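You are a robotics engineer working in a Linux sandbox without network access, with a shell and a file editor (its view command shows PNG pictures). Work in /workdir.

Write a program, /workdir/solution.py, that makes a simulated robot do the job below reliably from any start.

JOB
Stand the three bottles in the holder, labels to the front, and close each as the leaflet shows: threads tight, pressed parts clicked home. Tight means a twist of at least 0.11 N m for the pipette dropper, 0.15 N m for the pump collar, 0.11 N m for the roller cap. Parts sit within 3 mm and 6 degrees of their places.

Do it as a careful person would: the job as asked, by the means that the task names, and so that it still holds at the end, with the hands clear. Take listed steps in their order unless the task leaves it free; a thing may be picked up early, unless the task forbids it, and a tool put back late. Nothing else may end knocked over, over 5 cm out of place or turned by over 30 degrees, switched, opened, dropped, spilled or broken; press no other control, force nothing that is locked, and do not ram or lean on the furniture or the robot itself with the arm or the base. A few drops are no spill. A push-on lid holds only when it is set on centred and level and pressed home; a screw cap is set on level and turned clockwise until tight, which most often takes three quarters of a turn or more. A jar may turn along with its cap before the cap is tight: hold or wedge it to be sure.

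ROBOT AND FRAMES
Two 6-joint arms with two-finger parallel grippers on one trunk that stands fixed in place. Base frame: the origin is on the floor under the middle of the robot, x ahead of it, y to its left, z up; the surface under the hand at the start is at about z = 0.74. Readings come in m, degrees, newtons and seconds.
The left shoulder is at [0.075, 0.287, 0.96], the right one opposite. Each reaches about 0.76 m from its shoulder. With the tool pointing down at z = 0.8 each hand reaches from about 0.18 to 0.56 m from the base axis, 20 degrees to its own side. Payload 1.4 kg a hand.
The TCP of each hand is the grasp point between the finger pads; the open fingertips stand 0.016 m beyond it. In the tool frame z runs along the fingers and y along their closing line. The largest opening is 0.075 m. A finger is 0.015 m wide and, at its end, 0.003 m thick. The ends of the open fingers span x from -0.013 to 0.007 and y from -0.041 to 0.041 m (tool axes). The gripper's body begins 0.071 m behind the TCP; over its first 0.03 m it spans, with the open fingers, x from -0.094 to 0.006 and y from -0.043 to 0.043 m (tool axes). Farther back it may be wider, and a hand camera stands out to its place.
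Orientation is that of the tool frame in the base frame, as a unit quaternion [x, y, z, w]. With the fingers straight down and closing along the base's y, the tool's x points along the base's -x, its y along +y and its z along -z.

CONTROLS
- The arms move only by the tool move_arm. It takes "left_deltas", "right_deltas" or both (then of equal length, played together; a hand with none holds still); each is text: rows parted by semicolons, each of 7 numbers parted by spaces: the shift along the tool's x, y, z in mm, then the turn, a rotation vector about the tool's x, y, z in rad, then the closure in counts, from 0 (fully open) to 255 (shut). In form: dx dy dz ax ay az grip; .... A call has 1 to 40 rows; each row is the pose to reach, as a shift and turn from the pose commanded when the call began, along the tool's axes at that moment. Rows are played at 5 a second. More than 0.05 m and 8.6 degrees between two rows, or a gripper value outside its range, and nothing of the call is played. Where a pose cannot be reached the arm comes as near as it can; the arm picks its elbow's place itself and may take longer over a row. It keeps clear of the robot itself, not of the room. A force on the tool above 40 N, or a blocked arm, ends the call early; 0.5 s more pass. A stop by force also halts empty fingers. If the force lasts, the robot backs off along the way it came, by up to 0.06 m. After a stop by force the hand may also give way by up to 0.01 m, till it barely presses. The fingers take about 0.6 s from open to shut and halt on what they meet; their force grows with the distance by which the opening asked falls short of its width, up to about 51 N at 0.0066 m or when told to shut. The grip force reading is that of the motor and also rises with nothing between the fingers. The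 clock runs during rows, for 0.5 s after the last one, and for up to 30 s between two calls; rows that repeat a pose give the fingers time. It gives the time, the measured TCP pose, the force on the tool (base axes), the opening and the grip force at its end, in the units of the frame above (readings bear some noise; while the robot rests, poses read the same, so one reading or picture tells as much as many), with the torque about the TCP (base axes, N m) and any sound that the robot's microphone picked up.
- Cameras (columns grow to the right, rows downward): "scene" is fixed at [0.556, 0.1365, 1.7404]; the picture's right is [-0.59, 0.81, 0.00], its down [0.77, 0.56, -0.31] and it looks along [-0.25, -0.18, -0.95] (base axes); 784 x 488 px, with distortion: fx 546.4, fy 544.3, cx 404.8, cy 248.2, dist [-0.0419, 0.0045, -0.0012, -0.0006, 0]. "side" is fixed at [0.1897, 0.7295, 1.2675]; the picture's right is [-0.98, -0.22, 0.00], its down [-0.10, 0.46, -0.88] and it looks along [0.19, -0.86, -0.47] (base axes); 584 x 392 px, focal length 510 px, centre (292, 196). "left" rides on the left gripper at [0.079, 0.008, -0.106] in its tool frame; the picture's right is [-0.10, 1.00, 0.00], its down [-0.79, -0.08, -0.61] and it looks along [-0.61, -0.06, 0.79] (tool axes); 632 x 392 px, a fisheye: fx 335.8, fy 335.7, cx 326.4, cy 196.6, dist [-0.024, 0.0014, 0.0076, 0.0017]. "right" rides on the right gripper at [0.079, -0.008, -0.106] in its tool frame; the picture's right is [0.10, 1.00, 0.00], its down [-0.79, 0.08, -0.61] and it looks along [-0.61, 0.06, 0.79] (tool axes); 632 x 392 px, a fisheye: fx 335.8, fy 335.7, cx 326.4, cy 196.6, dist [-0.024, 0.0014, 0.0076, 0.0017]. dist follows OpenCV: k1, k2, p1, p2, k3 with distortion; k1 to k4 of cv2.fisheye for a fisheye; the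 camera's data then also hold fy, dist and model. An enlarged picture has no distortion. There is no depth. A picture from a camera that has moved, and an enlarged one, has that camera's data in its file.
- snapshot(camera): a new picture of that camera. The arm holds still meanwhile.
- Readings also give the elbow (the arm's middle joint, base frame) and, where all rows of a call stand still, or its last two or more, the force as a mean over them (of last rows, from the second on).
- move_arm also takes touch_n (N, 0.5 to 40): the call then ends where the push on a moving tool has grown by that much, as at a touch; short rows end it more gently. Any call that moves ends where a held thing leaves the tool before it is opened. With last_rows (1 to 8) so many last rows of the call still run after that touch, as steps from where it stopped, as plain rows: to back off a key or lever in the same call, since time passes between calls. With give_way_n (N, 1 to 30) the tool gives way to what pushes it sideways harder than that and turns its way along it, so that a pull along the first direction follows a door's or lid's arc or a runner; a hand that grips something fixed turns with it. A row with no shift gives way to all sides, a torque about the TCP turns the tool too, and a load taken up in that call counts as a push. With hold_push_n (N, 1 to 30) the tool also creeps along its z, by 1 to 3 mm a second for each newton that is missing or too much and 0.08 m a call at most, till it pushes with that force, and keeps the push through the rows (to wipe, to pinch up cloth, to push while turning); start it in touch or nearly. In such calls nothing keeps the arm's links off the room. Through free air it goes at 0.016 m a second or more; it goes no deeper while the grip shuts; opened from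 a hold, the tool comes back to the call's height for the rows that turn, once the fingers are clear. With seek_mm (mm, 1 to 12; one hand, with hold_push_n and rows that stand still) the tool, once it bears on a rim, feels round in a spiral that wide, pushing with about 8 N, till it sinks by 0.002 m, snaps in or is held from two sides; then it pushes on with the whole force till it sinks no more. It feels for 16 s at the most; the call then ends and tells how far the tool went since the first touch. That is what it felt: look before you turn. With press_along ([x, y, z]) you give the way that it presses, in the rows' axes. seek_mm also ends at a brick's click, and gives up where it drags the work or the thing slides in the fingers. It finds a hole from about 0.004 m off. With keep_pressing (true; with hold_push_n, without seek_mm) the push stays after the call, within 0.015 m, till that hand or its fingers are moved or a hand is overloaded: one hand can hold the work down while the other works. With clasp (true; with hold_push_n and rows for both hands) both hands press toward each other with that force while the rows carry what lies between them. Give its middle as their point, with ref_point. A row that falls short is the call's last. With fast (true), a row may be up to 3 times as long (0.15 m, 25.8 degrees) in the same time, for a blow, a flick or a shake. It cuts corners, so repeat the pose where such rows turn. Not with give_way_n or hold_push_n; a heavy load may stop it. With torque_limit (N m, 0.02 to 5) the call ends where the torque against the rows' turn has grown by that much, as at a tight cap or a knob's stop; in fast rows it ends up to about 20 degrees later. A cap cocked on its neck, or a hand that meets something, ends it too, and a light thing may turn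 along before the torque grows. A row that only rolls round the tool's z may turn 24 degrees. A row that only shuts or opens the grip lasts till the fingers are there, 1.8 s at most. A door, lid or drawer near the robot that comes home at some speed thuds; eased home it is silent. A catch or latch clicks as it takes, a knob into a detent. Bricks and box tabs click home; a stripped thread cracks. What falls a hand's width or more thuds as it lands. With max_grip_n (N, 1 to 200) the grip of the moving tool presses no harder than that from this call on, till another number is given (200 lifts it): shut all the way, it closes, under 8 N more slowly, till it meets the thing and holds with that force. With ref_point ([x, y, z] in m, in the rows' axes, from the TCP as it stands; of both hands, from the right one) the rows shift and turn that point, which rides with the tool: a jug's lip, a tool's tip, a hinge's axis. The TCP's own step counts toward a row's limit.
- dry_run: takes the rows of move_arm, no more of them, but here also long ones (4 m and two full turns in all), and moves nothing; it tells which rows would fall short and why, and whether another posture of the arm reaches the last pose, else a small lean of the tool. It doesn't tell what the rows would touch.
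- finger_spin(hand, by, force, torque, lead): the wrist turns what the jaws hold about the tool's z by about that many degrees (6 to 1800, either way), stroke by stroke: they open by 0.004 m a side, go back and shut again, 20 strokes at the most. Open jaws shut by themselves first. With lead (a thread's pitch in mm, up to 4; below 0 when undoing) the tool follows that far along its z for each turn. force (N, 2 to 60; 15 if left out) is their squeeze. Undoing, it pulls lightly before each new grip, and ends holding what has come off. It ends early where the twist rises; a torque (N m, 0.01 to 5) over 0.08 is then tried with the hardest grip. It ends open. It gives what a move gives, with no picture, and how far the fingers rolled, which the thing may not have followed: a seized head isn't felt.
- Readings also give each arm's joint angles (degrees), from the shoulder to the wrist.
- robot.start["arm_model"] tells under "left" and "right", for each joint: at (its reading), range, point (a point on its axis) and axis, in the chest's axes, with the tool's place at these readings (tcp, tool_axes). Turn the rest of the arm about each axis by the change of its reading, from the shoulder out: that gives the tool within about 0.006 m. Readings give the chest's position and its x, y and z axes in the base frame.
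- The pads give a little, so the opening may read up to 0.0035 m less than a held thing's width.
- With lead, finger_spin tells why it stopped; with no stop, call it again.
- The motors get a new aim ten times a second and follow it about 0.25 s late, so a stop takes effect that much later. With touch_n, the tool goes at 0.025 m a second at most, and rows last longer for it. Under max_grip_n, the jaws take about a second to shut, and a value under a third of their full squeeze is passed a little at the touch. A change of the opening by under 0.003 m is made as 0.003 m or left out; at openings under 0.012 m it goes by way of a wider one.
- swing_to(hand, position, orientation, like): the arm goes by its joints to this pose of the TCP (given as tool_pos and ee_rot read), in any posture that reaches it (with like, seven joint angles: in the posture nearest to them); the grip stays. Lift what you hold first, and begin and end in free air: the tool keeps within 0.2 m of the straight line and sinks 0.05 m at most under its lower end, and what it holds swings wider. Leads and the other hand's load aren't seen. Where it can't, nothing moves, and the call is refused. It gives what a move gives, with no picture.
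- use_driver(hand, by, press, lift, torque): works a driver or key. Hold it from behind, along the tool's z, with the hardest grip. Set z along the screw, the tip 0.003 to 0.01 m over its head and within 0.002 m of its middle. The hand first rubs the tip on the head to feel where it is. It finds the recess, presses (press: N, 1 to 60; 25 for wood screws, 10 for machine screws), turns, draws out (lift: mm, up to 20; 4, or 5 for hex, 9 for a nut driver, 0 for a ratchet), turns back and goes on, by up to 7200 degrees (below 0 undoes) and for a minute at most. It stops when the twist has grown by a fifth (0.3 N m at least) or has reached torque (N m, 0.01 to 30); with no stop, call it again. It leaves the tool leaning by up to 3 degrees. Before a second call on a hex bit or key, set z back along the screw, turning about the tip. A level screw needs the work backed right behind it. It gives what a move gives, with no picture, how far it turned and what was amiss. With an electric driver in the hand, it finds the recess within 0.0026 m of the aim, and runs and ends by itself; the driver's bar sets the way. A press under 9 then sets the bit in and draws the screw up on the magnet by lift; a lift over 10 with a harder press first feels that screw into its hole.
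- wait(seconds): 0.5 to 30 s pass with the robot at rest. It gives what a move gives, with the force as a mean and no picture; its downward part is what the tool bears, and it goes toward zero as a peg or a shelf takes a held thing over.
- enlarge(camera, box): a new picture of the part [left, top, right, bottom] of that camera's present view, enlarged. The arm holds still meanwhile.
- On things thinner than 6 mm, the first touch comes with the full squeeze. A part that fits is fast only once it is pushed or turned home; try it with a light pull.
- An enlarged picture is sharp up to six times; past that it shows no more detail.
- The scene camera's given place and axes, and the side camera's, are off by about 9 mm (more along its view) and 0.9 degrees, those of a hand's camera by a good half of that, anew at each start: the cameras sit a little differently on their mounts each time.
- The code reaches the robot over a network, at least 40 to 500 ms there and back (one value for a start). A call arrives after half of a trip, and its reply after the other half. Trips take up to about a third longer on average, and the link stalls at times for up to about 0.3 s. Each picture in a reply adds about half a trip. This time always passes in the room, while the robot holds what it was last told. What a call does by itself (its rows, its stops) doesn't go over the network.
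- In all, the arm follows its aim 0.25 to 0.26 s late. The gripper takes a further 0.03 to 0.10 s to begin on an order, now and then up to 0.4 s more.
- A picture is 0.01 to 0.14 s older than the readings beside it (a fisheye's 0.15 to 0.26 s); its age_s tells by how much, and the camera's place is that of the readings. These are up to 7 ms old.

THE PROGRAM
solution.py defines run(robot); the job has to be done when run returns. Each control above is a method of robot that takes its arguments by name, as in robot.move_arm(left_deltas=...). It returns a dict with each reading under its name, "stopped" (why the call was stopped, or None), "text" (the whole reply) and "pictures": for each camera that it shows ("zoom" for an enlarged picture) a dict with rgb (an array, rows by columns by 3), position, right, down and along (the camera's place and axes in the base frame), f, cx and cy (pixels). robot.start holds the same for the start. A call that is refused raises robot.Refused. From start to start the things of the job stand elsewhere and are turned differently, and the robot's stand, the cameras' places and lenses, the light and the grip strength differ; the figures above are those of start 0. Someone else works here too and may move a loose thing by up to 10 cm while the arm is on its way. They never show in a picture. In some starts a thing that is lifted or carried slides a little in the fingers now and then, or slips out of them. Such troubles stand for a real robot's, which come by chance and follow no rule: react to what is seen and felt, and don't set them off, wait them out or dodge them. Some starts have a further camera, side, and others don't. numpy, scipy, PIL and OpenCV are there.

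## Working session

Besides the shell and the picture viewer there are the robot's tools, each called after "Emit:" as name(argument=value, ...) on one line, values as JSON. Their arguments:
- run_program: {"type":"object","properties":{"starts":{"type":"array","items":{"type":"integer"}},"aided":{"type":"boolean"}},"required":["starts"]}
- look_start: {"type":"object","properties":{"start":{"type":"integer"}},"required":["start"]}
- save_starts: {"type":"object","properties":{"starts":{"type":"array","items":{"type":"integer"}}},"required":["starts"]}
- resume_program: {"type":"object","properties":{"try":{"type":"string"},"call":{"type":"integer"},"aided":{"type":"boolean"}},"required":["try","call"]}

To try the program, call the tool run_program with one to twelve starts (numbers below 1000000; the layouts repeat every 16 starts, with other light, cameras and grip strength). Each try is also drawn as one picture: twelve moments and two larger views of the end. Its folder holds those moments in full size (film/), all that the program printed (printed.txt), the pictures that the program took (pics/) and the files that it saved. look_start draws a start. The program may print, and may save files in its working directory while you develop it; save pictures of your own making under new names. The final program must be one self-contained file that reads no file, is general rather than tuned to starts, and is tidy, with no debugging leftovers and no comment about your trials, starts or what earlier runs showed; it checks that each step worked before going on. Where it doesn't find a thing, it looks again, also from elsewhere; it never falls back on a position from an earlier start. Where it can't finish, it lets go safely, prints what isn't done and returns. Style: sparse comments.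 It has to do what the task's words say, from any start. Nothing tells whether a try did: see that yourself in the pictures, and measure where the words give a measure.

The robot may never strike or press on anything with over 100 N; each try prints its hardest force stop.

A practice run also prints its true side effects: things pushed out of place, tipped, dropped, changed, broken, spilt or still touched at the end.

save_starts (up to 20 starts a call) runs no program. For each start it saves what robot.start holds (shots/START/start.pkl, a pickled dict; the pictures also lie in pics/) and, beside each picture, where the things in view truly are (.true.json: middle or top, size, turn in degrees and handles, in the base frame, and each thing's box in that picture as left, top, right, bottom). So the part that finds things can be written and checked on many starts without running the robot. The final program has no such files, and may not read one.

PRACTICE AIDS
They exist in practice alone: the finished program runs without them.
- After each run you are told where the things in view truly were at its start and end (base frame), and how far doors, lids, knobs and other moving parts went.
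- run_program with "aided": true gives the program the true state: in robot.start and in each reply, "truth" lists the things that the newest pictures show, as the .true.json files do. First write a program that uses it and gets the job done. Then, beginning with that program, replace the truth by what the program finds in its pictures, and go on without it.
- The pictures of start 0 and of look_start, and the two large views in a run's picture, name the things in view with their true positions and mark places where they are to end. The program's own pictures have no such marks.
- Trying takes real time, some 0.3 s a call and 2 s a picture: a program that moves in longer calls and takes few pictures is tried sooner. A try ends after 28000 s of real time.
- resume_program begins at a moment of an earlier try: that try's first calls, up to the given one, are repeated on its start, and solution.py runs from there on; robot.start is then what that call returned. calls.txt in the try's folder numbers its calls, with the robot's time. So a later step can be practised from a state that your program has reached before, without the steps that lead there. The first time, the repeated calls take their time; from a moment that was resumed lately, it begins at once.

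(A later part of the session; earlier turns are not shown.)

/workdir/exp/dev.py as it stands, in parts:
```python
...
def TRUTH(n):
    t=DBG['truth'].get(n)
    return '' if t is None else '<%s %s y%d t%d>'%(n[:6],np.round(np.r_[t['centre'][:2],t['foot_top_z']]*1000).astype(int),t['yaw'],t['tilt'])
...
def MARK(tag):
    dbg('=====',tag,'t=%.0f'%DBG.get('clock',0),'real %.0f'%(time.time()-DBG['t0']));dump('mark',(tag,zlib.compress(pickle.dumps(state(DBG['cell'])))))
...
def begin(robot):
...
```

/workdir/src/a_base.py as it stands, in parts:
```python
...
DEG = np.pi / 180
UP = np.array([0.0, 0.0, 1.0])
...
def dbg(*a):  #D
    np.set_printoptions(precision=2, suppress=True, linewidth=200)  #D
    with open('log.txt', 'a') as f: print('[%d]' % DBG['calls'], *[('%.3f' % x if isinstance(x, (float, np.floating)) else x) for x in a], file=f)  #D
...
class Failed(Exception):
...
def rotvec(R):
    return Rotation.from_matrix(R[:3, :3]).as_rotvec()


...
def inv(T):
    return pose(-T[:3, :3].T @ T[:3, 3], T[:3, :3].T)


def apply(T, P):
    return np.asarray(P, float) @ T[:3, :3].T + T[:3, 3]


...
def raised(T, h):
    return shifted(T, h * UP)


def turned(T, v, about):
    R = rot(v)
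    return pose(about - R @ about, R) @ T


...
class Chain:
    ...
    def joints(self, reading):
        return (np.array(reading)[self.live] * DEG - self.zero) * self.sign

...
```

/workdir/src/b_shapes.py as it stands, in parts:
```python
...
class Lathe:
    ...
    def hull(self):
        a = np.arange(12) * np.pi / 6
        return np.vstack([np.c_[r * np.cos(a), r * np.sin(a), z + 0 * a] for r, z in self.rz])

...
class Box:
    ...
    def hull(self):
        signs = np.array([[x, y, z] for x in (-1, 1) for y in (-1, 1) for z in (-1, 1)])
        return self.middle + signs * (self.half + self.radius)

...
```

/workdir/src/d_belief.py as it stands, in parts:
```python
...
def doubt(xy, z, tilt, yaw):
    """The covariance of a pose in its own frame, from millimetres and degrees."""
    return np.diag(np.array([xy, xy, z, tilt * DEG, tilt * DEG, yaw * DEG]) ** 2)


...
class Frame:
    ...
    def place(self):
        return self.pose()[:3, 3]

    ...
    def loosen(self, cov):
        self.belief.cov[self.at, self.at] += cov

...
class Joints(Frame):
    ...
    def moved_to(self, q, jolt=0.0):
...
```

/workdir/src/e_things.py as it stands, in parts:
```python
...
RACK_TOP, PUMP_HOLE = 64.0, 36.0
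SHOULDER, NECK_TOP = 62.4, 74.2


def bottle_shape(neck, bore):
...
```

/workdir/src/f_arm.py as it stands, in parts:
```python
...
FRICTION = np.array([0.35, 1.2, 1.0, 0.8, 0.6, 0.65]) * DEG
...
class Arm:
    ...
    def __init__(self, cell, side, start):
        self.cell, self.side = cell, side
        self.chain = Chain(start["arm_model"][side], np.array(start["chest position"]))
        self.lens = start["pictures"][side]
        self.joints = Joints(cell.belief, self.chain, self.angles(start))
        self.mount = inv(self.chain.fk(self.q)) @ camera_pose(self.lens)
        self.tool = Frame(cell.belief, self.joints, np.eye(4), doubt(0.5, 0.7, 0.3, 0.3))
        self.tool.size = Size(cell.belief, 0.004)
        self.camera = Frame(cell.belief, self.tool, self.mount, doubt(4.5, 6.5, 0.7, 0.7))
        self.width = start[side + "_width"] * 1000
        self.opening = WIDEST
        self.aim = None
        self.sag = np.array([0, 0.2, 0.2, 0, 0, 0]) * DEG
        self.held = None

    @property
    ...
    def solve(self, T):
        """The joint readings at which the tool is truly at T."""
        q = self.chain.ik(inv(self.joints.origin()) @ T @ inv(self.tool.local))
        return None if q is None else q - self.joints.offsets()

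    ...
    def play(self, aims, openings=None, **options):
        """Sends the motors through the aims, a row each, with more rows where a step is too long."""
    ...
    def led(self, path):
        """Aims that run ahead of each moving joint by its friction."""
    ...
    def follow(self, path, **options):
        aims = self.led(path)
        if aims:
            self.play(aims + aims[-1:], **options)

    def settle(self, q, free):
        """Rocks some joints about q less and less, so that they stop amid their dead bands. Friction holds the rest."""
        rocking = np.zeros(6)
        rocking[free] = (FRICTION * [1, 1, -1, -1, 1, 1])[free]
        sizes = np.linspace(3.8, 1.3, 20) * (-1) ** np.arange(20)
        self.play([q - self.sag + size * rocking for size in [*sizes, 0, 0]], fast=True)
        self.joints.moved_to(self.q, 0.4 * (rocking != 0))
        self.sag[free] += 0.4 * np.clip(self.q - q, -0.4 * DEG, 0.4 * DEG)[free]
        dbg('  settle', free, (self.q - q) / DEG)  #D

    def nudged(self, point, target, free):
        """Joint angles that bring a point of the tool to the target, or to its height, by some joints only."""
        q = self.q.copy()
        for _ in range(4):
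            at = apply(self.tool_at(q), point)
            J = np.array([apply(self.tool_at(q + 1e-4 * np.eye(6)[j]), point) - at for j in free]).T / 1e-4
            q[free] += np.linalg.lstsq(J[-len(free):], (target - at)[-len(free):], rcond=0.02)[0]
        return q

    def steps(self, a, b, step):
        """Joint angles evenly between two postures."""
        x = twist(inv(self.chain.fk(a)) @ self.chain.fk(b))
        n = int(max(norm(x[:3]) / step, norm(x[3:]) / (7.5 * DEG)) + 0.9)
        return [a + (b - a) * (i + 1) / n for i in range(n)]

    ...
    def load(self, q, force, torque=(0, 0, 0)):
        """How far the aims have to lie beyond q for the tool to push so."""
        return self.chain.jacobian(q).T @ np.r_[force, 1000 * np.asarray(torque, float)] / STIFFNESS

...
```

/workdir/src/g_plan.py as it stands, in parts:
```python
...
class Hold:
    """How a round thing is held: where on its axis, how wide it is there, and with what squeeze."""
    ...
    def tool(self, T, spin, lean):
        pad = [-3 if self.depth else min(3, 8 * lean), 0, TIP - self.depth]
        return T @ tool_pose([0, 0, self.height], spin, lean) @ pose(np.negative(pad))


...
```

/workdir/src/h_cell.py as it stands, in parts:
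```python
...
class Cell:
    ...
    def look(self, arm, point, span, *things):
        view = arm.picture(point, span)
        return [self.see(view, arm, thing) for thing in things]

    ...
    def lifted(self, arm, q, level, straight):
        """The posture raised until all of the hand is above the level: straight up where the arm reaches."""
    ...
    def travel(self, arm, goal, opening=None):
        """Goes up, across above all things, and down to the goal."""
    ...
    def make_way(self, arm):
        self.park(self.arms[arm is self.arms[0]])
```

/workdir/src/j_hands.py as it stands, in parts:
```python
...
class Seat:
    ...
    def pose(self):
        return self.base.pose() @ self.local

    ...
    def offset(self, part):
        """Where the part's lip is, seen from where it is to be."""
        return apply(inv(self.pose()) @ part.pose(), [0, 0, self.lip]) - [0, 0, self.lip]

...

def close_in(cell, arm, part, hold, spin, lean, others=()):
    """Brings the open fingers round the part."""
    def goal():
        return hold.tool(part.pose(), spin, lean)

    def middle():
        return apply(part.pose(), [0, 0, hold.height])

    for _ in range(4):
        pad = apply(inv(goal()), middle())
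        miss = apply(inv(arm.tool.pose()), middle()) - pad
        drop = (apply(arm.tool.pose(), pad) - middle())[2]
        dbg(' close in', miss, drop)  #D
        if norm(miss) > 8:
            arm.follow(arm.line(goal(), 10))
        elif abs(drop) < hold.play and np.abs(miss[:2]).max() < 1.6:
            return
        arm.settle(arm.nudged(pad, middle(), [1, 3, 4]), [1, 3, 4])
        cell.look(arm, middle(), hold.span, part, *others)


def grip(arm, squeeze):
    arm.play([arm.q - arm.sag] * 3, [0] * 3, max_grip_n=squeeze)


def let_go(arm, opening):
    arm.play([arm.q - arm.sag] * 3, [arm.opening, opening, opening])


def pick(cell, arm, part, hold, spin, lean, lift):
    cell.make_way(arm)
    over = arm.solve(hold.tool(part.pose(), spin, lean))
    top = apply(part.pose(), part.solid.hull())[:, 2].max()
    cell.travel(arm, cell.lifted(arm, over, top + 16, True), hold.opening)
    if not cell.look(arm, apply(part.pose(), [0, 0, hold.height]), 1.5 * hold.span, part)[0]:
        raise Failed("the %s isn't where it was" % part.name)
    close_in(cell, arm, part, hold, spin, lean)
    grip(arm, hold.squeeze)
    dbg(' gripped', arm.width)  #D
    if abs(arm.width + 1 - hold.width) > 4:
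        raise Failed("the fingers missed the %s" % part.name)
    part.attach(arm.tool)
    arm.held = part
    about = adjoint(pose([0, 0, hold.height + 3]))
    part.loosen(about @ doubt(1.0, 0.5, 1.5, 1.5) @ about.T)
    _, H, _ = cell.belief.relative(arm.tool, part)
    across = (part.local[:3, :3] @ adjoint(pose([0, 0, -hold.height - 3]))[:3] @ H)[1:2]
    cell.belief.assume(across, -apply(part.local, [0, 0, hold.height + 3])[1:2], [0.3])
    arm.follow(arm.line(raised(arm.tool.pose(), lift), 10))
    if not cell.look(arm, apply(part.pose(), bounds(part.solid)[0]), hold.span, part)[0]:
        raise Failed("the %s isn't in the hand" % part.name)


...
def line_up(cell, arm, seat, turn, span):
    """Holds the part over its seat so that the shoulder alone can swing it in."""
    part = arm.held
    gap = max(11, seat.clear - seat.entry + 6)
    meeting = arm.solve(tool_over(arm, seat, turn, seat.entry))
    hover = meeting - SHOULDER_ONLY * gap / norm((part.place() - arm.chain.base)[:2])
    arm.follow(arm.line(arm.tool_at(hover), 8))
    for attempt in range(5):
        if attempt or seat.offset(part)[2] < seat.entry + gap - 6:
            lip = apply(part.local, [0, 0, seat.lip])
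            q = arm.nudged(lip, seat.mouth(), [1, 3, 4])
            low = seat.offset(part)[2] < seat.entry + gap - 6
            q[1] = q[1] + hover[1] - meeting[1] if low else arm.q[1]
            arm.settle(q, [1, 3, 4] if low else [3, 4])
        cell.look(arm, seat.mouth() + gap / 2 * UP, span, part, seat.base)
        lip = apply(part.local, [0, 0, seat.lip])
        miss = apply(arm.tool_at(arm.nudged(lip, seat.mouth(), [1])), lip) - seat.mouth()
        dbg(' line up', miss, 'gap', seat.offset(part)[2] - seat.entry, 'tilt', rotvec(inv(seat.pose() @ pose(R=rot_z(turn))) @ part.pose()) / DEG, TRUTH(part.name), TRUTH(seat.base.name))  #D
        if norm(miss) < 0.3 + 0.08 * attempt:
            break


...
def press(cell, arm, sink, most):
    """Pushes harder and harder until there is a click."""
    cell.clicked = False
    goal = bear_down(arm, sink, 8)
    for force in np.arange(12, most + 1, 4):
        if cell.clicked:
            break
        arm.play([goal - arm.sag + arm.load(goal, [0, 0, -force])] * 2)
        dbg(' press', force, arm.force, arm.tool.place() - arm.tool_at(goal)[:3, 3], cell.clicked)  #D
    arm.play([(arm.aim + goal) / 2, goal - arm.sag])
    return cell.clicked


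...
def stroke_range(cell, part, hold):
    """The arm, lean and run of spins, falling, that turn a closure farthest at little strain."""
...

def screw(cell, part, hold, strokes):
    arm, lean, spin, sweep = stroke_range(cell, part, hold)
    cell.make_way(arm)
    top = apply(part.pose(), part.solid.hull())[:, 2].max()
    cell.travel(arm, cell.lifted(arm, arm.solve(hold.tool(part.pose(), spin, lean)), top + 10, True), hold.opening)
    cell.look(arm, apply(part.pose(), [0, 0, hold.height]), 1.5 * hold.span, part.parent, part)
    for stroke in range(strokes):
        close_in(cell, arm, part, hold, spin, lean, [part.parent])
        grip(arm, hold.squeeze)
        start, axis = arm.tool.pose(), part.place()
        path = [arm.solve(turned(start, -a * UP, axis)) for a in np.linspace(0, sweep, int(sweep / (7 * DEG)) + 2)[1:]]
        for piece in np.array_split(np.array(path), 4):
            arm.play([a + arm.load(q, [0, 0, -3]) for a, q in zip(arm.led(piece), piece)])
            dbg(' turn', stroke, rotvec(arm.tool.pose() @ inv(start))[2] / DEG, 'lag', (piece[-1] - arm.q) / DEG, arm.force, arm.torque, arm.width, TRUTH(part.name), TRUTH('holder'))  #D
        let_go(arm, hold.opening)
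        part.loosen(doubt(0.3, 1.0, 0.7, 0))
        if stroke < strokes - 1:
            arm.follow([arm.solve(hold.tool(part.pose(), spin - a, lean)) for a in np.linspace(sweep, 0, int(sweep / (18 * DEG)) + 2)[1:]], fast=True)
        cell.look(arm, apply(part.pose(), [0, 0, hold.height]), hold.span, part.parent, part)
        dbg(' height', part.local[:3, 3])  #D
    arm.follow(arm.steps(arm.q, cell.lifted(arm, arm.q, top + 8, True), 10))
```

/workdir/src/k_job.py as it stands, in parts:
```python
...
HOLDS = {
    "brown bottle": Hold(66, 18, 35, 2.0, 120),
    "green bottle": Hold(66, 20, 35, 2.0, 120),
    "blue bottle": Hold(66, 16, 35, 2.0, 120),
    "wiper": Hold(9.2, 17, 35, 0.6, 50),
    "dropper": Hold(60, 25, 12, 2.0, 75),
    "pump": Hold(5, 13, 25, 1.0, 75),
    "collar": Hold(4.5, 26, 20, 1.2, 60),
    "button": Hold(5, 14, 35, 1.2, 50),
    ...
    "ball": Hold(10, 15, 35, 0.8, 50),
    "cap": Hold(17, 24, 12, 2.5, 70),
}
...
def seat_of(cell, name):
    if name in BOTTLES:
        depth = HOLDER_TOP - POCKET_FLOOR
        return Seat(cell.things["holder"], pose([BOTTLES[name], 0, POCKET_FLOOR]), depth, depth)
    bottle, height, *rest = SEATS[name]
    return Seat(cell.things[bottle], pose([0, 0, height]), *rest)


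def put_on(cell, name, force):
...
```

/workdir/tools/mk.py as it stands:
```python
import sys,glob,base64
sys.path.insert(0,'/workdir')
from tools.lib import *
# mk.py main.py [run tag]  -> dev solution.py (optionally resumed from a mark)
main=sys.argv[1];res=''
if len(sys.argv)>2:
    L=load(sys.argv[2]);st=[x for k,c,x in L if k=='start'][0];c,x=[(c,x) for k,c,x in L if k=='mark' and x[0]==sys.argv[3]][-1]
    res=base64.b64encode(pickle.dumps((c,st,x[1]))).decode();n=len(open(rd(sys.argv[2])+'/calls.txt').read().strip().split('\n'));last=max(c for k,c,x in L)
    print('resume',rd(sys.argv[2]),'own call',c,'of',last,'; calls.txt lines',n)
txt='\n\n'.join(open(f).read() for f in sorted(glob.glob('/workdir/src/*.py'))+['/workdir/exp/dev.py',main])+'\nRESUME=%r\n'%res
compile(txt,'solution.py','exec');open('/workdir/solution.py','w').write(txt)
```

View /workdir/v/a.jpg

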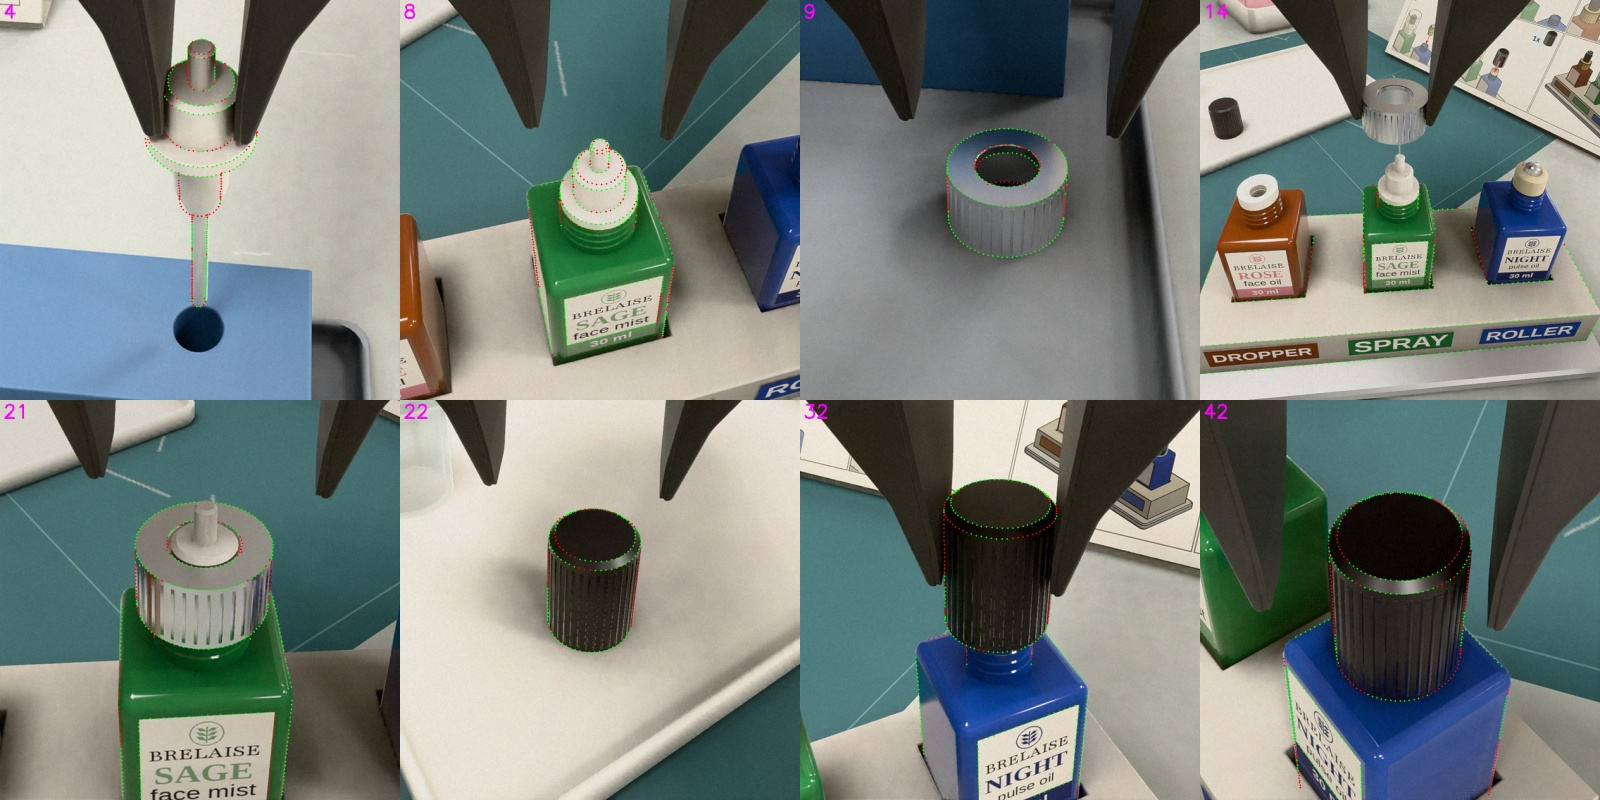

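```bash
cd /workdir && python3 - <<'E'
import sys;sys.path.insert(0,'/workdir')
from tools.ed import *
sub('tools/mk.py',"print('resume',rd(sys.argv[2]),'own call',c,'of',last,'; calls.txt lines',n)","print('resume',rd(sys.argv[2]),'call',n-last+c)")
E
cat > exp/m1.py <<'E'
def curve(c,name,plan):
    part=c.things[name];hold=HOLDS[name]
    arm,lean,spin,sweep=stroke_range(c,part,hold)
    top=apply(part.pose(),part.solid.hull())[:,2].max()
    c.travel(arm,c.lifted(arm,arm.solve(hold.tool(part.pose(),spin,lean)),top+10,True),hold.opening)
    c.look(arm,apply(part.pose(),[0,0,hold.height]),1.5*hold.span,part.parent,part)
    close_in(c,arm,part,hold,spin,lean,[part.parent])
    start,axis=arm.tool.pose(),part.place()
    for squeeze,total,step in plan:
        grip(arm,squeeze)
        for a in np.arange(step,total+1,step)*DEG:
            q=arm.solve(turned(start,-a*UP,axis));aim=arm.led([q])[0]
            arm.play([aim]*2)
            dbg(' sq',squeeze,'turn %.1f'%(rotvec(arm.tool.pose()@inv(start))[2]/DEG),'lag %.2f'%((aim-arm.q)[5]/DEG),arm.force,arm.torque,arm.width,TRUTH(name),TRUTH(part.parent.name)[-9:],TRUTH('holder')[-22:])
        let_go(arm,hold.opening)
        arm.follow([arm.solve(turned(start,-b*UP,axis)) for b in np.linspace(a,0,int(a/(18*DEG))+2)[1:]],fast=True)
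        dbg(' back',(arm.tool.place()-start[:3,3]),TRUTH(name),TRUTH('holder'))
        MARK('sq%d'%squeeze)
def run(robot):
    c=begin(robot)
    steps(c,('curve',lambda:curve(c,'cap',[(8,144,12),(12,48,8),(18,48,8),(28,48,8),(45,64,8)])))
E
python3 tools/mk.py exp/m1.py 12 end
```

```text
resume /workdir/runs/012_start13 call 298
```

Emit:
resume_program(try="runs/012_start13", call=298, aided=true)

```text
start 13: the program ran to its end; ended at 676 s after 60 calls; force stops 0; side effects: none; picture: runs/013_start13/film.png
truly, at the start (base frame, m): capping holder middle [0.417, -0.061, 0.758], turned -34.0 degrees; dropper show bottle middle [0.506, 0.154, 0.781], turned -90.0 degrees; spray show bottle middle [0.437, 0.238, 0.781], turned -90.0 degrees; roller show bottle middle [0.512, 0.238, 0.781], turned -90.0 degrees; spray pump middle [0.494, -0.302, 0.789], turned -86.0 degrees; neck wiper middle [0.421, -0.221, 0.75], turned -86.0 degrees; pipette dropper middle [0.345, -0.335, 0.756], turned -32.0 degrees; pump collar middle [0.428, -0.321, 0.751], turned -86.0 degrees; spray button middle [0.352, -0.276, 0.751], turned -86.0 degrees; spray cover middle [0.37, 0.239, 0.767], turned -90.0 degrees; roller ball middle [0.424, -0.271, 0.755], turned -86.0 degrees; roller cap middle [0.391, 0.154, 0.759], turned -90.0 degrees; show bottle tray middle [0.441, 0.196, 0.745], turned -90.0 degrees; closure tray middle [0.419, -0.272, 0.774], turned -86.0 degrees; show bottle leaflet middle [0.728, 0.009, 0.873], turned -85.0 degrees
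truly, at the end (base frame, m): capping holder middle [0.417, -0.061, 0.758], turned -34.0 degrees; dropper show bottle middle [0.366, -0.022, 0.791], turned -34.0 degrees; spray show bottle middle [0.419, -0.057, 0.791], turned -34.0 degrees; roller show bottle middle [0.473, -0.094, 0.791], turned -36.0 degrees; spray pump middle [0.419, -0.058, 0.81], turned -54.0 degrees; neck wiper middle [0.366, -0.022, 0.827], turned -45.0 degrees; pipette dropper middle [0.345, -0.335, 0.756], turned -31.0 degrees; pump collar middle [0.419, -0.057, 0.833], turned -43.0 degrees; spray button middle [0.352, -0.276, 0.751], turned -86.0 degrees; spray cover middle [0.37, 0.239, 0.767], turned -90.0 degrees; roller ball middle [0.473, -0.094, 0.831], turned -66.0 degrees; roller cap middle [0.473, -0.094, 0.832], turned -117.0 degrees; closure tray middle [0.419, -0.272, 0.774], turned -86.0 degrees; show bottle leaflet middle [0.728, 0.009, 0.873], turned -85.0 degrees; show bottle tray middle [0.441, 0.196, 0.745], turned -90.0 degrees
```

```bash
cd /workdir && grep -v "fit \| pic \|settle" runs/013_start13/log.txt | cut -c1-200; cat runs/013_start13/printed.txt
```

```text
[0] ===== curve t=0 real 0
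[0] STROKES cap 2.366 right [  8. 220. 150.]
[2]  close in [ 1.73 -1.63 24.94] 24.964
[5]  close in [-1.24 -3.08 -3.07] -3.161
[7]  close in [-1.07 -1.54 -1.69] -1.813
[9]  sq 8 turn -12.2 lag -1.10 [-11.   -5.2   0.5] [0.05 0.06 0.09] 23.400 <cap [472 -94 817 849] y-2 t1>  y-36 t1>  -61 740 776] y-34 t0>
[10]  sq 8 turn -23.5 lag -1.37 [-9.1 -3.5 -0.3] [0.01 0.12 0.1 ] 23.400 <cap [472 -94 817 849] y-13 t1>  y-36 t1>  -61 740 776] y-34 t0>
[11]  sq 8 turn -35.4 lag -1.31 [-9.2 -4.6 -0.6] [0.01 0.13 0.09] 23.400 <cap [472 -94 817 849] y-25 t1>  y-36 t1>  -61 740 776] y-34 t0>
[12]  sq 8 turn -47.6 lag -1.17 [-9.  -3.5 -0.2] [0.01 0.09 0.13] 23.400 <cap [472 -94 817 849] y-37 t1>  y-36 t1>  -61 740 776] y-34 t0>
[13]  sq 8 turn -59.5 lag -1.27 [-11.1  -5.5  -0.8] [-0.01  0.12  0.08] 23.400 <cap [472 -93 817 849] y-49 t1>  y-36 t1>  -61 740 776] y-34 t0>
[14]  sq 8 turn -71.7 lag -1.04 [-4.5 -2.1 -0.4] [0.03 0.09 0.13] 23.400 <cap [472 -93 817 849] y-61 t1>  y-36 t1>  -61 740 776] y-34 t0>
[15]  sq 8 turn -83.6 lag -1.07 [-5.  -2.1 -1.3] [ 0.07 -0.02  0.08] 23.400 <cap [472 -93 817 849] y-73 t1>  y-36 t1>  -61 740 776] y-34 t0>
[16]  sq 8 turn -95.5 lag -1.17 [ 1.6  1.1 -0.6] [ 0.09 -0.02  0.09] 23.400 <cap [472 -93 817 849] y-85 t1>  y-36 t1>  -61 740 776] y-34 t0>
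[17]  sq 8 turn -107.3 lag -1.50 [9.9 4.6 0.8] [0.11 0.03 0.14] 23.400 <cap [472 -93 817 848] y-97 t1>  y-36 t1>  -61 740 776] y-34 t0>
[18]  sq 8 turn -119.3 lag -1.43 [ 3.5  1.9 -3. ] [ 0.11 -0.06  0.19] 23.500 <cap [472 -94 817 848] y-106 t0>  y-36 t0>  -61 740 776] y-34 t0>
[19]  sq 8 turn -131.2 lag -1.33 [1.  1.4 0.2] [ 0.11 -0.04  0.13] 23.500 <cap [473 -94 817 848] y-106 t0>  y-36 t0>  -61 740 776] y-34 t0>
[20]  sq 8 turn -142.3 lag -2.33 [ 9.7  5.3 -0.6] [ 0.02 -0.07  0.25] 23.300 <cap [473 -94 817 848] y-111 t0>  y-36 t0>  -61 740 776] y-34 t0>
[22]  back [-3.8  -1.13 -0.73] <cap [473 -94 817 848] y-111 t0> <holder [417 -61 740 776] y-34 t0>
[22] ===== sq8 t=629 real 98
[24]  sq 12 turn -6.6 lag -1.97 [-10.5  -6.1   0.1] [0.06 0.05 0.28] 23.600 <cap [472 -94 817 848] y-111 t0>  y-36 t0>  -61 740 776] y-34 t0>
[25]  sq 12 turn -15.5 lag -1.29 [-5.8 -3.2  1.8] [-0.03  0.08  0.17] 23.400 <cap [473 -94 817 848] y-111 t0>  y-36 t0>  -61 740 776] y-34 t0>
[26]  sq 12 turn -22.5 lag -2.06 [-5.2 -3.9 -1.4] [-0.01  0.16  0.24] 23.200 <cap [473 -94 817 848] y-111 t0>  y-36 t0>  -61 740 776] y-34 t0>
[27]  sq 12 turn -30.5 lag -2.17 [-10.7  -5.2   0.5] [0.   0.05 0.28] 23.300 <cap [473 -94 817 848] y-116 t0>  y-36 t0>  -61 740 776] y-34 t0>
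[28]  sq 12 turn -38.4 lag -2.33 [-10.6  -4.8   0.4] [-0.01  0.06  0.21] 23.600 <cap [473 -94 817 848] y-118 t0>  y-36 t0>  -61 740 776] y-34 t0>
[29]  sq 12 turn -46.7 lag -2.05 [-7.8 -3.4 -2. ] [-0.01  0.08  0.2 ] 23.600 <cap [473 -94 817 848] y-118 t0>  y-36 t0>  -61 740 776] y-34 t0>
[31]  back [-5.1  -1.62 -0.61] <cap [473 -94 817 848] y-117 t0> <holder [417 -61 740 776] y-34 t0>
[31] ===== sq12 t=640 real 131
[33]  sq 18 turn -6.5 lag -2.10 [-10.9  -6.8  -1.2] [0.08 0.05 0.3 ] 23.400 <cap [473 -94 817 848] y-118 t0>  y-36 t0>  -61 740 776] y-34 t0>
[34]  sq 18 turn -14.5 lag -2.22 [-4.9 -2.9 -2. ] [0.   0.05 0.33] 23.400 <cap [473 -94 817 848] y-118 t0>  y-36 t0>  -61 740 776] y-34 t0>
[35]  sq 18 turn -22.2 lag -2.35 [-10.7  -6.5   0. ] [0.   0.1  0.25] 23.300 <cap [473 -94 817 848] y-118 t0>  y-36 t0>  -61 740 776] y-34 t0>
[36]  sq 18 turn -30.5 lag -2.16 [-5.9 -3.5 -2. ] [0.02 0.05 0.32] 23.200 <cap [473 -94 817 848] y-118 t0>  y-36 t0>  -61 740 776] y-34 t0>
[37]  sq 18 turn -38.5 lag -2.11 [-9.  -6.2 -0.4] [0.03 0.04 0.28] 23.400 <cap [472 -94 817 848] y-118 t0>  y-36 t0>  -61 740 776] y-34 t0>
[38]  sq 18 turn -46.6 lag -2.16 [-6.5 -2.7 -2.2] [0.   0.05 0.23] 23.400 <cap [473 -94 817 848] y-118 t0>  y-36 t0>  -61 740 776] y-34 t0>
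[40]  back [-3.71 -0.82 -0.51] <cap [473 -94 817 848] y-117 t0> <holder [417 -61 740 776] y-34 t0>
[40] ===== sq18 t=652 real 174
[42]  sq 28 turn -5.8 lag -2.78 [-10.7  -6.6  -0.1] [ 0.13 -0.08  0.42] 23.200 <cap [473 -94 817 848] y-118 t0>  y-36 t0>  -61 740 776] y-34 t0>
[43]  sq 28 turn -14.2 lag -2.47 [-5.5 -3.4 -1.9] [0.02 0.02 0.35] 23.200 <cap [473 -94 817 848] y-118 t0>  y-36 t0>  -61 740 776] y-34 t0>
[44]  sq 28 turn -22.3 lag -2.37 [-8.4 -4.9 -0.3] [0.02 0.08 0.26] 23.200 <cap [473 -94 817 848] y-118 t0>  y-36 t0>  -61 740 776] y-34 t0>
[45]  sq 28 turn -29.4 lag -3.27 [-9.2 -3.7 -2.9] [0.04 0.13 0.46] 22.900 <cap [472 -94 817 848] y-118 t0>  y-36 t0>  -61 740 776] y-34 t0>
[46]  sq 28 turn -37.1 lag -3.44 [-9.1 -4.4 -3.4] [0.04 0.05 0.37] 23.200 <cap [472 -94 817 848] y-118 t0>  y-36 t0>  -61 740 776] y-34 t0>
[47]  sq 28 turn -46.2 lag -2.47 [-8.8 -4.5 -0.7] [0.   0.09 0.29] 23.200 <cap [473 -94 817 848] y-118 t0>  y-36 t0>  -61 740 776] y-34 t0>
[49]  back [-3.32 -0.72 -0.1 ] <cap [473 -94 817 848] y-117 t0> <holder [417 -61 740 776] y-34 t0>
[49] ===== sq28 t=663 real 208
[51]  sq 45 turn -5.4 lag -3.36 [-10.5  -5.8  -0.2] [ 0.06 -0.01  0.56] 23.000 <cap [473 -94 817 848] y-118 t0>  y-36 t0>  -61 740 776] y-34 t0>
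[52]  sq 45 turn -12.8 lag -3.78 [-7.1 -5.6 -3.6] [0.02 0.09 0.53] 23.000 <cap [473 -94 817 848] y-118 t0>  y-36 t0>  -61 740 776] y-34 t0>
[53]  sq 45 turn -21.5 lag -3.10 [-10.1  -6.3   0.5] [0.06 0.07 0.44] 22.900 <cap [473 -94 817 848] y-118 t0>  y-36 t0>  -61 740 776] y-34 t0>
[54]  sq 45 turn -28.6 lag -4.04 [-8.2 -4.4 -2.9] [0.01 0.11 0.59] 22.800 <cap [473 -94 817 848] y-118 t0>  y-36 t0>  -61 740 776] y-34 t0>
[55]  sq 45 turn -36.4 lag -4.07 [-9.3 -4.6  0.5] [-0.09  0.15  0.63] 22.900 <cap [472 -94 817 848] y-118 t0>  y-36 t0>  -61 740 776] y-34 t0>
[56]  sq 45 turn -44.7 lag -3.83 [-8.1 -4.3  0.3] [0.03 0.07 0.48] 23.000 <cap [472 -94 817 848] y-118 t0>  y-36 t0>  -61 740 776] y-34 t0>
[57]  sq 45 turn -53.4 lag -3.22 [-3.9 -3.8 -0.1] [0.03 0.05 0.35] 22.700 <cap [472 -94 817 848] y-118 t0>  y-36 t0>  -61 740 776] y-34 t0>
[58]  sq 45 turn -59.4 lag -5.10 [2.1 0.7 0.1] [0.   0.15 0.78] 22.800 <cap [472 -94 817 848] y-118 t0>  y-36 t0>  -61 740 776] y-34 t0>
[60]  back [-3.15 -1.2  -0.45] <cap [473 -94 817 848] y-117 t0> <holder [417 -61 740 776] y-34 t0>
[60] ===== sq45 t=676 real 258
[60] ===== end t=676 real 258
```

```bash
cd /workdir && grep -h "settle" runs/011_start13/log.txt runs/012_start13/log.txt | cut -c1-100; cat > /tmp/s.py <<'E'
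import sys; sys.path.insert(0,'/workdir')
from tools.lib import *
D=np.pi/180
for k,c,x in load('12'):
    if k=='move' and 51<=c<=62: print(c,len(x[1]),'aim',x[1][-1]/D,'q',x[2]/D,x[3])
E
python3 /tmp/s.py
```

```text
[20]   settle [1, 3, 4] [ 0.08  0.02 -0.07 -0.07  0.24  0.04]
[22]   settle [1, 3, 4] [ 0.02 -0.08 -0.   -0.11  0.1  -0.09]
[31]   settle [3, 4] [-0.06  0.14 -0.19  0.51 -0.11 -0.02]
[33]   settle [3, 4] [-0.08 -0.02  0.09  0.14  0.02 -0.  ]
[35]   settle [1, 3, 4] [-0.08  0.67  0.02  0.23 -0.01 -0.02]
[37]   settle [1, 3, 4] [ 0.02  0.23  0.14 -0.21 -0.01  0.04]
[48]   settle [1, 3, 4] [ 0.04  0.   -0.01 -0.26 -0.02  0.03]
[50]   settle [1, 3, 4] [-0.05  0.06  0.07 -0.22  0.12 -0.07]
[59]   settle [3, 4] [-0.05 -0.02  0.07  0.28 -0.2  -0.03]
[61]   settle [3, 4] [-0.09  0.03 -0.04  0.09  0.01  0.06]
[72]   settle [1, 3, 4] [ 0.04 -0.03  0.06 -0.34  0.18  0.05]
[74]   settle [1, 3, 4] [ 0.05 -0.22  0.   -0.18  0.1  -0.1 ]
[76]   settle [1, 3, 4] [ 0.14 -0.15  0.04 -0.18  0.06 -0.12]
[84]   settle [1, 3, 4] [-0.06  0.51  0.31  0.45 -0.11  0.01]
[86]   settle [1, 3, 4] [-0.07  0.31 -0.08  0.55 -0.15  0.01]
[88]   settle [3, 4] [ 0.01 -0.14  0.27  0.17 -0.07  0.01]
[90]   settle [3, 4] [-0.   -0.06  0.06  0.29 -0.13  0.01]
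[92]   settle [3, 4] [-0.02 -0.06  0.09  0.19 -0.04 -0.01]
[104]   settle [1, 3, 4] [-0.03  0.04 -0.04 -0.12  0.09 -0.03]
[106]   settle [1, 3, 4] [-0.02 -0.04 -0.06 -0.12  0.07  0.  ]
[108]   settle [1, 3, 4] [-0.13 -0.09 -0.04 -0.12  0.01 -0.04]
[110]   settle [1, 3, 4] [ 0.05  0.03 -0.02  0.03 -0.02 -0.02]
[119]   settle [3, 4] [ 0.09 -0.01 -0.13  0.2  -0.09 -0.08]
[125]   settle [3, 4] [ 0.11  0.03 -0.04 -0.1   0.07 -0.14]
[127]   settle [3, 4] [ 0.09 -0.02 -0.04  0.23 -0.07 -0.11]
[129]   settle [3, 4] [ 0.18  0.03 -0.09  0.03  0.   -0.14]
[147]   settle [1, 3, 4] [-0.13 -0.16 -0.03 -0.22  0.18  0.08]
[149]   settle [1, 3, 4] [ 0.08  0.16 -0.   -0.07 -0.13 -0.07]
[158]   settle [3, 4] [ 0.11 -0.08 -0.01  0.16  0.07 -0.03]
[4]   settle [1, 3, 4] [ 0.    0.14  0.3  -0.1   0.   -0.  ]
[6]   settle [1, 3, 4] [ 0.    0.16 -0.02 -0.08  0.15 -0.05]
[24]   settle [1, 3, 4] [-0.04 -0.09 -0.05 -0.12 -0.3  -0.01]
[26]   settle [1, 3, 4] [-0.14 -0.08 -0.06 -0.19  0.02 -0.01]
[28]   settle [1, 3, 4] [-0.02  0.03  0.    0.06  0.09 -0.08]
[37]   settle [3, 4] [ 0.12 -0.07  0.01  0.36 -0.13 -0.1 ]
[39]   settle [3, 4] [ 0.06 -0.07 -0.01  0.24 -0.05 -0.18]
[41]   settle [3, 4] [ 0.22 -0.06 -0.   -0.07 -0.01 -0.15]
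[43]   settle [3, 4] [ 0.1  -0.04 -0.04  0.04 -0.06 -0.15]
[54]   settle [1, 3, 4] [0.09 0.13 0.98 0.05 0.14 0.01]
[57]   settle [1, 3, 4] [ 0.05 -0.03 -0.09 -0.34  0.07 -0.09]
[59]   settle [1, 3, 4] [ 0.13 -0.03  0.36 -0.07 -0.05 -0.14]
[61]   settle [1, 3, 4] [ 0.07  0.18  0.23  0.02  0.04 -0.08]
[70]   settle [3, 4] [ 0.02 -0.02 -0.11 -0.04 -0.17 -0.05]
[72]   settle [3, 4] [ 0.04  0.02 -0.08  0.03 -0.04 -0.1 ]
[83]   settle [1, 3, 4] [-0.03  0.19  0.23  0.17  0.08 -0.06]
[85]   settle [1, 3, 4] [-0.02 -0.12  0.21  0.1   0.2  -0.08]
[95]   settle [1, 3, 4] [ 0.04 -0.15  0.34  0.19 -0.09  0.18]
[97]   settle [1, 3, 4] [ 0.06  0.07 -0.16 -0.02  0.16 -0.15]
[107]   settle [1, 3, 4] [-0.04 -0.21  0.48 -0.29 -0.02  0.21]
[117]   settle [1, 3, 4] [-0.03 -0.13  0.55 -0.28  0.01  0.28]
51 13 aim [ 55.07  64.74 -45.06 -42.3   -2.14  -5.06] q [ 55.34  63.02 -43.69 -43.19  -1.68  -4.7 ] [-5.6 -9.2  1.2]
53 5 aim [ 54.37  66.79 -40.4  -49.32  -0.49  -3.77] q [ 54.72  65.13 -40.79 -48.6   -0.99  -4.19] [-0.5  0.7  3.8]
54 22 aim [ 54.72  65.2  -40.99 -48.59  -1.21  -4.19] q [ 54.82  65.59 -39.81 -48.52  -1.11  -4.17] [ 1.7  3.  -2.6]
56 3 aim [ 54.76  65.17 -42.38 -47.21  -1.07  -5.04] q [ 54.79  65.53 -41.51 -47.73  -1.09  -4.61] [-4.8 -7.  -1.2]
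57 22 aim [ 54.79  65.27 -41.71 -47.96  -1.31  -4.61] q [ 54.84  65.55 -41.6  -48.26  -1.22  -4.7 ] [-0.9 -2.6 -0.5]
59 22 aim [ 54.77  65.33 -41.7  -47.87  -1.11  -4.57] q [ 54.9   65.59 -41.14 -48.04  -1.11  -4.71] [-3.  -3.9 -1.4]
61 22 aim [ 54.84  65.07 -41.14 -48.3   -1.16  -4.59] q [ 54.91  65.54 -40.71 -48.41  -1.09  -4.68] [ 4.7  6.3 -0.8]
```

```bash
cd /workdir
python3 - <<'E'
import sys;sys.path.insert(0,'/workdir')
from tools.ed import *
f='src/f_arm.py'
cut(f,'    def settle','    def nudged','''    def settle(self, q, whole):
        """Rocks the wrist, or the whole arm, about q less and less, so that the joints stop amid their dead bands."""
        rocking = FRICTION * [0, whole, -whole, -1, 1, 0]
        sizes = np.linspace(3.8, 1.3, 20) if whole else np.linspace(3.0, 1.05, 14)
        middle = q - self.sag - self.drift[whole]
        self.play([middle + size * (-1) ** i * rocking for i, size in enumerate([*sizes, 0, 0])], fast=True)
        self.joints.moved_to(self.q, 0.4 * (rocking != 0))
        self.drift[whole] += 0.6 * np.clip(self.q - q, -0.7 * DEG, 0.7 * DEG) * (rocking != 0)
        dbg('  settle', whole, (self.q - q) / DEG)  #D

''')
sub(f,'''        self.held = None
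''','''        self.drift = {False: np.zeros(6), True: np.zeros(6)}
        self.held = None
''')
f='src/j_hands.py'
sub(f,'arm.settle(arm.nudged(pad, middle(), [1, 3, 4]), [1, 3, 4])','arm.settle(arm.nudged(pad, middle(), [1, 3, 4]), True)')
sub(f,'arm.settle(q, [1, 3, 4] if low else [3, 4])','arm.settle(q, bool(low))')
sub(f,'def close_in(cell, arm, part, hold, spin, lean, others=()):','def close_in(cell, arm, part, hold, spin, lean, slack=2.3):')
sub(f,'np.abs(miss[:2]).max() < 1.6','np.abs(miss[:2]).max() < slack')
sub(f,'hold.span, part, *others)','hold.span, part)')
cut(f,'def pick(','    grip(arm, hold.squeeze)','''def reach_for(cell, arm, part, hold, spin, lean):
    cell.make_way(arm)
    over = arm.solve(hold.tool(part.pose(), spin, lean))
    top = apply(part.pose(), part.solid.hull())[:, 2].max()
    cell.travel(arm, cell.lifted(arm, over, top + 16, True), hold.opening)
    if not cell.look(arm, apply(part.pose(), [0, 0, hold.height]), 1.5 * hold.span, part)[0]:
        raise Failed("the %s isn't where it was" % part.name)
    close_in(cell, arm, part, hold, spin, lean)


def pick(cell, arm, part, hold, spin, lean, lift):
    reach_for(cell, arm, part, hold, spin, lean)
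''')
cut(f,'def screw(',None,'''def turn_by(arm, part, angle):
    """Turns the held closure clockwise along its thread with a light push, and reads the twist that this takes."""
    start, axis = arm.tool.pose(), part.place()
    angles = np.linspace(0, angle, int(angle / (13 * DEG)) + 2)[1:]
    path = [arm.solve(raised(turned(start, -a * UP, axis), -a * THREAD)) for a in angles]
    aims = [aim + arm.load(q, [0, 0, -3]) for aim, q in zip(arm.led(path), path)]
    arm.play(aims + aims[-1:], fast=True)
    dbg('  turn %.0f' % (rotvec(arm.tool.pose() @ inv(start))[2] / DEG), 'dz %.1f' % (arm.tool.place()[2] - start[2, 3]), arm.force, arm.torque, arm.width, TRUTH(part.name))  #D
    return arm.torque[2]


def screw(cell, part, hold, seat, tight):
    """Screws a closure down stroke by stroke. The grip is so light that it slips before the thread can strip."""
    arm, lean, spin, sweep = stroke_range(cell, part, hold)
    reach_for(cell, arm, part, hold, spin, lean)
    free, squeeze, bias = np.inf, hold.squeeze, np.zeros(6)
    for stroke in range(int(7 * np.pi / sweep)):
        grip(arm, squeeze)
        pieces, done = 1 if seat.offset(part)[2] > 1.3 + sweep * THREAD else int(sweep / (55 * DEG)) + 1, 0.0
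        for _ in range(pieces):
            torque = turn_by(arm, part, sweep / pieces)
            free, done = min(free, torque), done + sweep / pieces
            if torque - free > 0.09:
                break
        twist_seen = torque - free
        for _ in range(5 * (twist_seen > 0.09)):
            if twist_seen > tight:
                break
            twist_seen = turn_by(arm, part, 4 * DEG) - free
        let_go(arm, hold.opening)
        if twist_seen > tight:
            break
        part.local = raised(part.local, -done * THREAD)
        part.loosen(doubt(0.3, 0.7, 0.7, 0))
        path = [arm.solve(hold.tool(part.pose(), spin - a, lean)) for a in np.linspace(done, 0, int(done / (20 * DEG)) + 2)[1:]]
        arm.play([aim + bias for aim in arm.led(path + path[-1:])], fast=True)
        dbg(' back', (arm.q - path[-1]) / DEG)  #D
        bias -= 0.7 * (arm.q - path[-1])
        cell.look(arm, apply(part.pose(), [0, 0, hold.height]), 1.3 * hold.span, part.parent, part)
        dbg(' height', part.local[:3, 3], TRUTH(part.name))  #D
        close_in(cell, arm, part, hold, spin, lean, 4.0)
    withdraw(cell, arm, part, hold)
''')
sub(f,'''    top = apply(part.pose(), part.solid.hull())[:, 2].max()
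    arm.follow(arm.steps(arm.q, cell.lifted(arm, arm.q, top + 10, True), 10))
    cell.look(arm, apply(part.pose(), [0, 0, hold.height]), 1.3 * hold.span, seat.base, part)
    dbg(' left', part.name, seat.offset(part), rotvec(inv(seat.local) @ part.local) / DEG)  #D
''','''    withdraw(cell, arm, part, hold)


def withdraw(cell, arm, part, hold):
    top = apply(part.pose(), part.solid.hull())[:, 2].max()
    arm.follow(arm.steps(arm.q, cell.lifted(arm, arm.q, top + 10, True), 10))
    cell.look(arm, apply(part.pose(), [0, 0, hold.height]), 1.3 * hold.span, part.parent, part)
    dbg(' left', part.name, part.local[:3, 3], rotvec(part.local) / DEG, TRUTH(part.name))  #D
''')
sub(f,'np.arange(12, most + 1, 4)','np.arange(12, most + 1, 5)')
sub('src/e_things.py','SHOULDER, NECK_TOP = 62.4, 74.2\n','SHOULDER, NECK_TOP = 62.4, 74.2\nTHREAD = 3.1 / (2 * np.pi)\n')
f='src/k_job.py'
sub(f,'"collar": Hold(4.5, 26, 20, 1.2, 60)','"collar": Hold(4.5, 26, 26, 2.0, 60)')
sub(f,'"cap": Hold(17, 24, 12, 2.5, 70)','"cap": Hold(17, 24, 24, 3.5, 70)')
sub(f,'"wiper": Hold(9.2, 17, 35, 0.6, 50)','"wiper": Hold(9.4, 17, 35, 0.8, 50)')
E
cat > exp/m1.py <<'E'
def run(robot):
    c=begin(robot)
    steps(c,('screw collar',lambda:screw(c,c.things['collar'],HOLDS['collar'],seat_of(c,'collar'),.22)),('button',lambda:put_on(c,'button',42)),('cover',lambda:put_on(c,'cover',42)))
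E
python3 tools/mk.py exp/m1.py 13 end
```

```text
resume /workdir/runs/013_start13 call 358
```

Emit:
resume_program(try="runs/013_start13", call=358, aided=true)

```text
start 13: the program ran to its end; ended at 883 s after 111 calls; force stops 0; side effects: none; picture: runs/014_start13/film.png
truly, at the start (base frame, m): capping holder middle [0.417, -0.061, 0.758], turned -34.0 degrees; dropper show bottle middle [0.506, 0.154, 0.781], turned -90.0 degrees; spray show bottle middle [0.437, 0.238, 0.781], turned -90.0 degrees; roller show bottle middle [0.512, 0.238, 0.781], turned -90.0 degrees; spray pump middle [0.494, -0.302, 0.789], turned -86.0 degrees; neck wiper middle [0.421, -0.221, 0.75], turned -86.0 degrees; pipette dropper middle [0.345, -0.335, 0.756], turned -32.0 degrees; pump collar middle [0.428, -0.321, 0.751], turned -86.0 degrees; spray button middle [0.352, -0.276, 0.751], turned -86.0 degrees; spray cover middle [0.37, 0.239, 0.767], turned -90.0 degrees; roller ball middle [0.424, -0.271, 0.755], turned -86.0 degrees; roller cap middle [0.391, 0.154, 0.759], turned -90.0 degrees; show bottle tray middle [0.441, 0.196, 0.745], turned -90.0 degrees; closure tray middle [0.419, -0.272, 0.774], turned -86.0 degrees; show bottle leaflet middle [0.728, 0.009, 0.873], turned -85.0 degrees
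truly, at the end (base frame, m): capping holder middle [0.417, -0.061, 0.758], turned -34.0 degrees; dropper show bottle middle [0.366, -0.022, 0.791], turned -34.0 degrees; spray show bottle middle [0.42, -0.058, 0.791], turned -34.0 degrees; roller show bottle middle [0.472, -0.094, 0.791], turned -35.0 degrees; spray pump middle [0.42, -0.058, 0.809], turned -53.0 degrees; neck wiper middle [0.366, -0.022, 0.827], turned -45.0 degrees; pipette dropper middle [0.345, -0.335, 0.756], turned -31.0 degrees; pump collar middle [0.42, -0.058, 0.827], turned -50.0 degrees; spray button middle [0.42, -0.058, 0.85], turned -31.0 degrees; spray cover middle [0.42, -0.058, 0.84], turned -123.0 degrees; roller cap middle [0.472, -0.094, 0.832], turned -117.0 degrees; closure tray middle [0.419, -0.272, 0.774], turned -86.0 degrees; show bottle tray middle [0.441, 0.196, 0.745], turned -90.0 degrees; show bottle leaflet middle [0.728, 0.009, 0.873], turned -85.0 degrees
```

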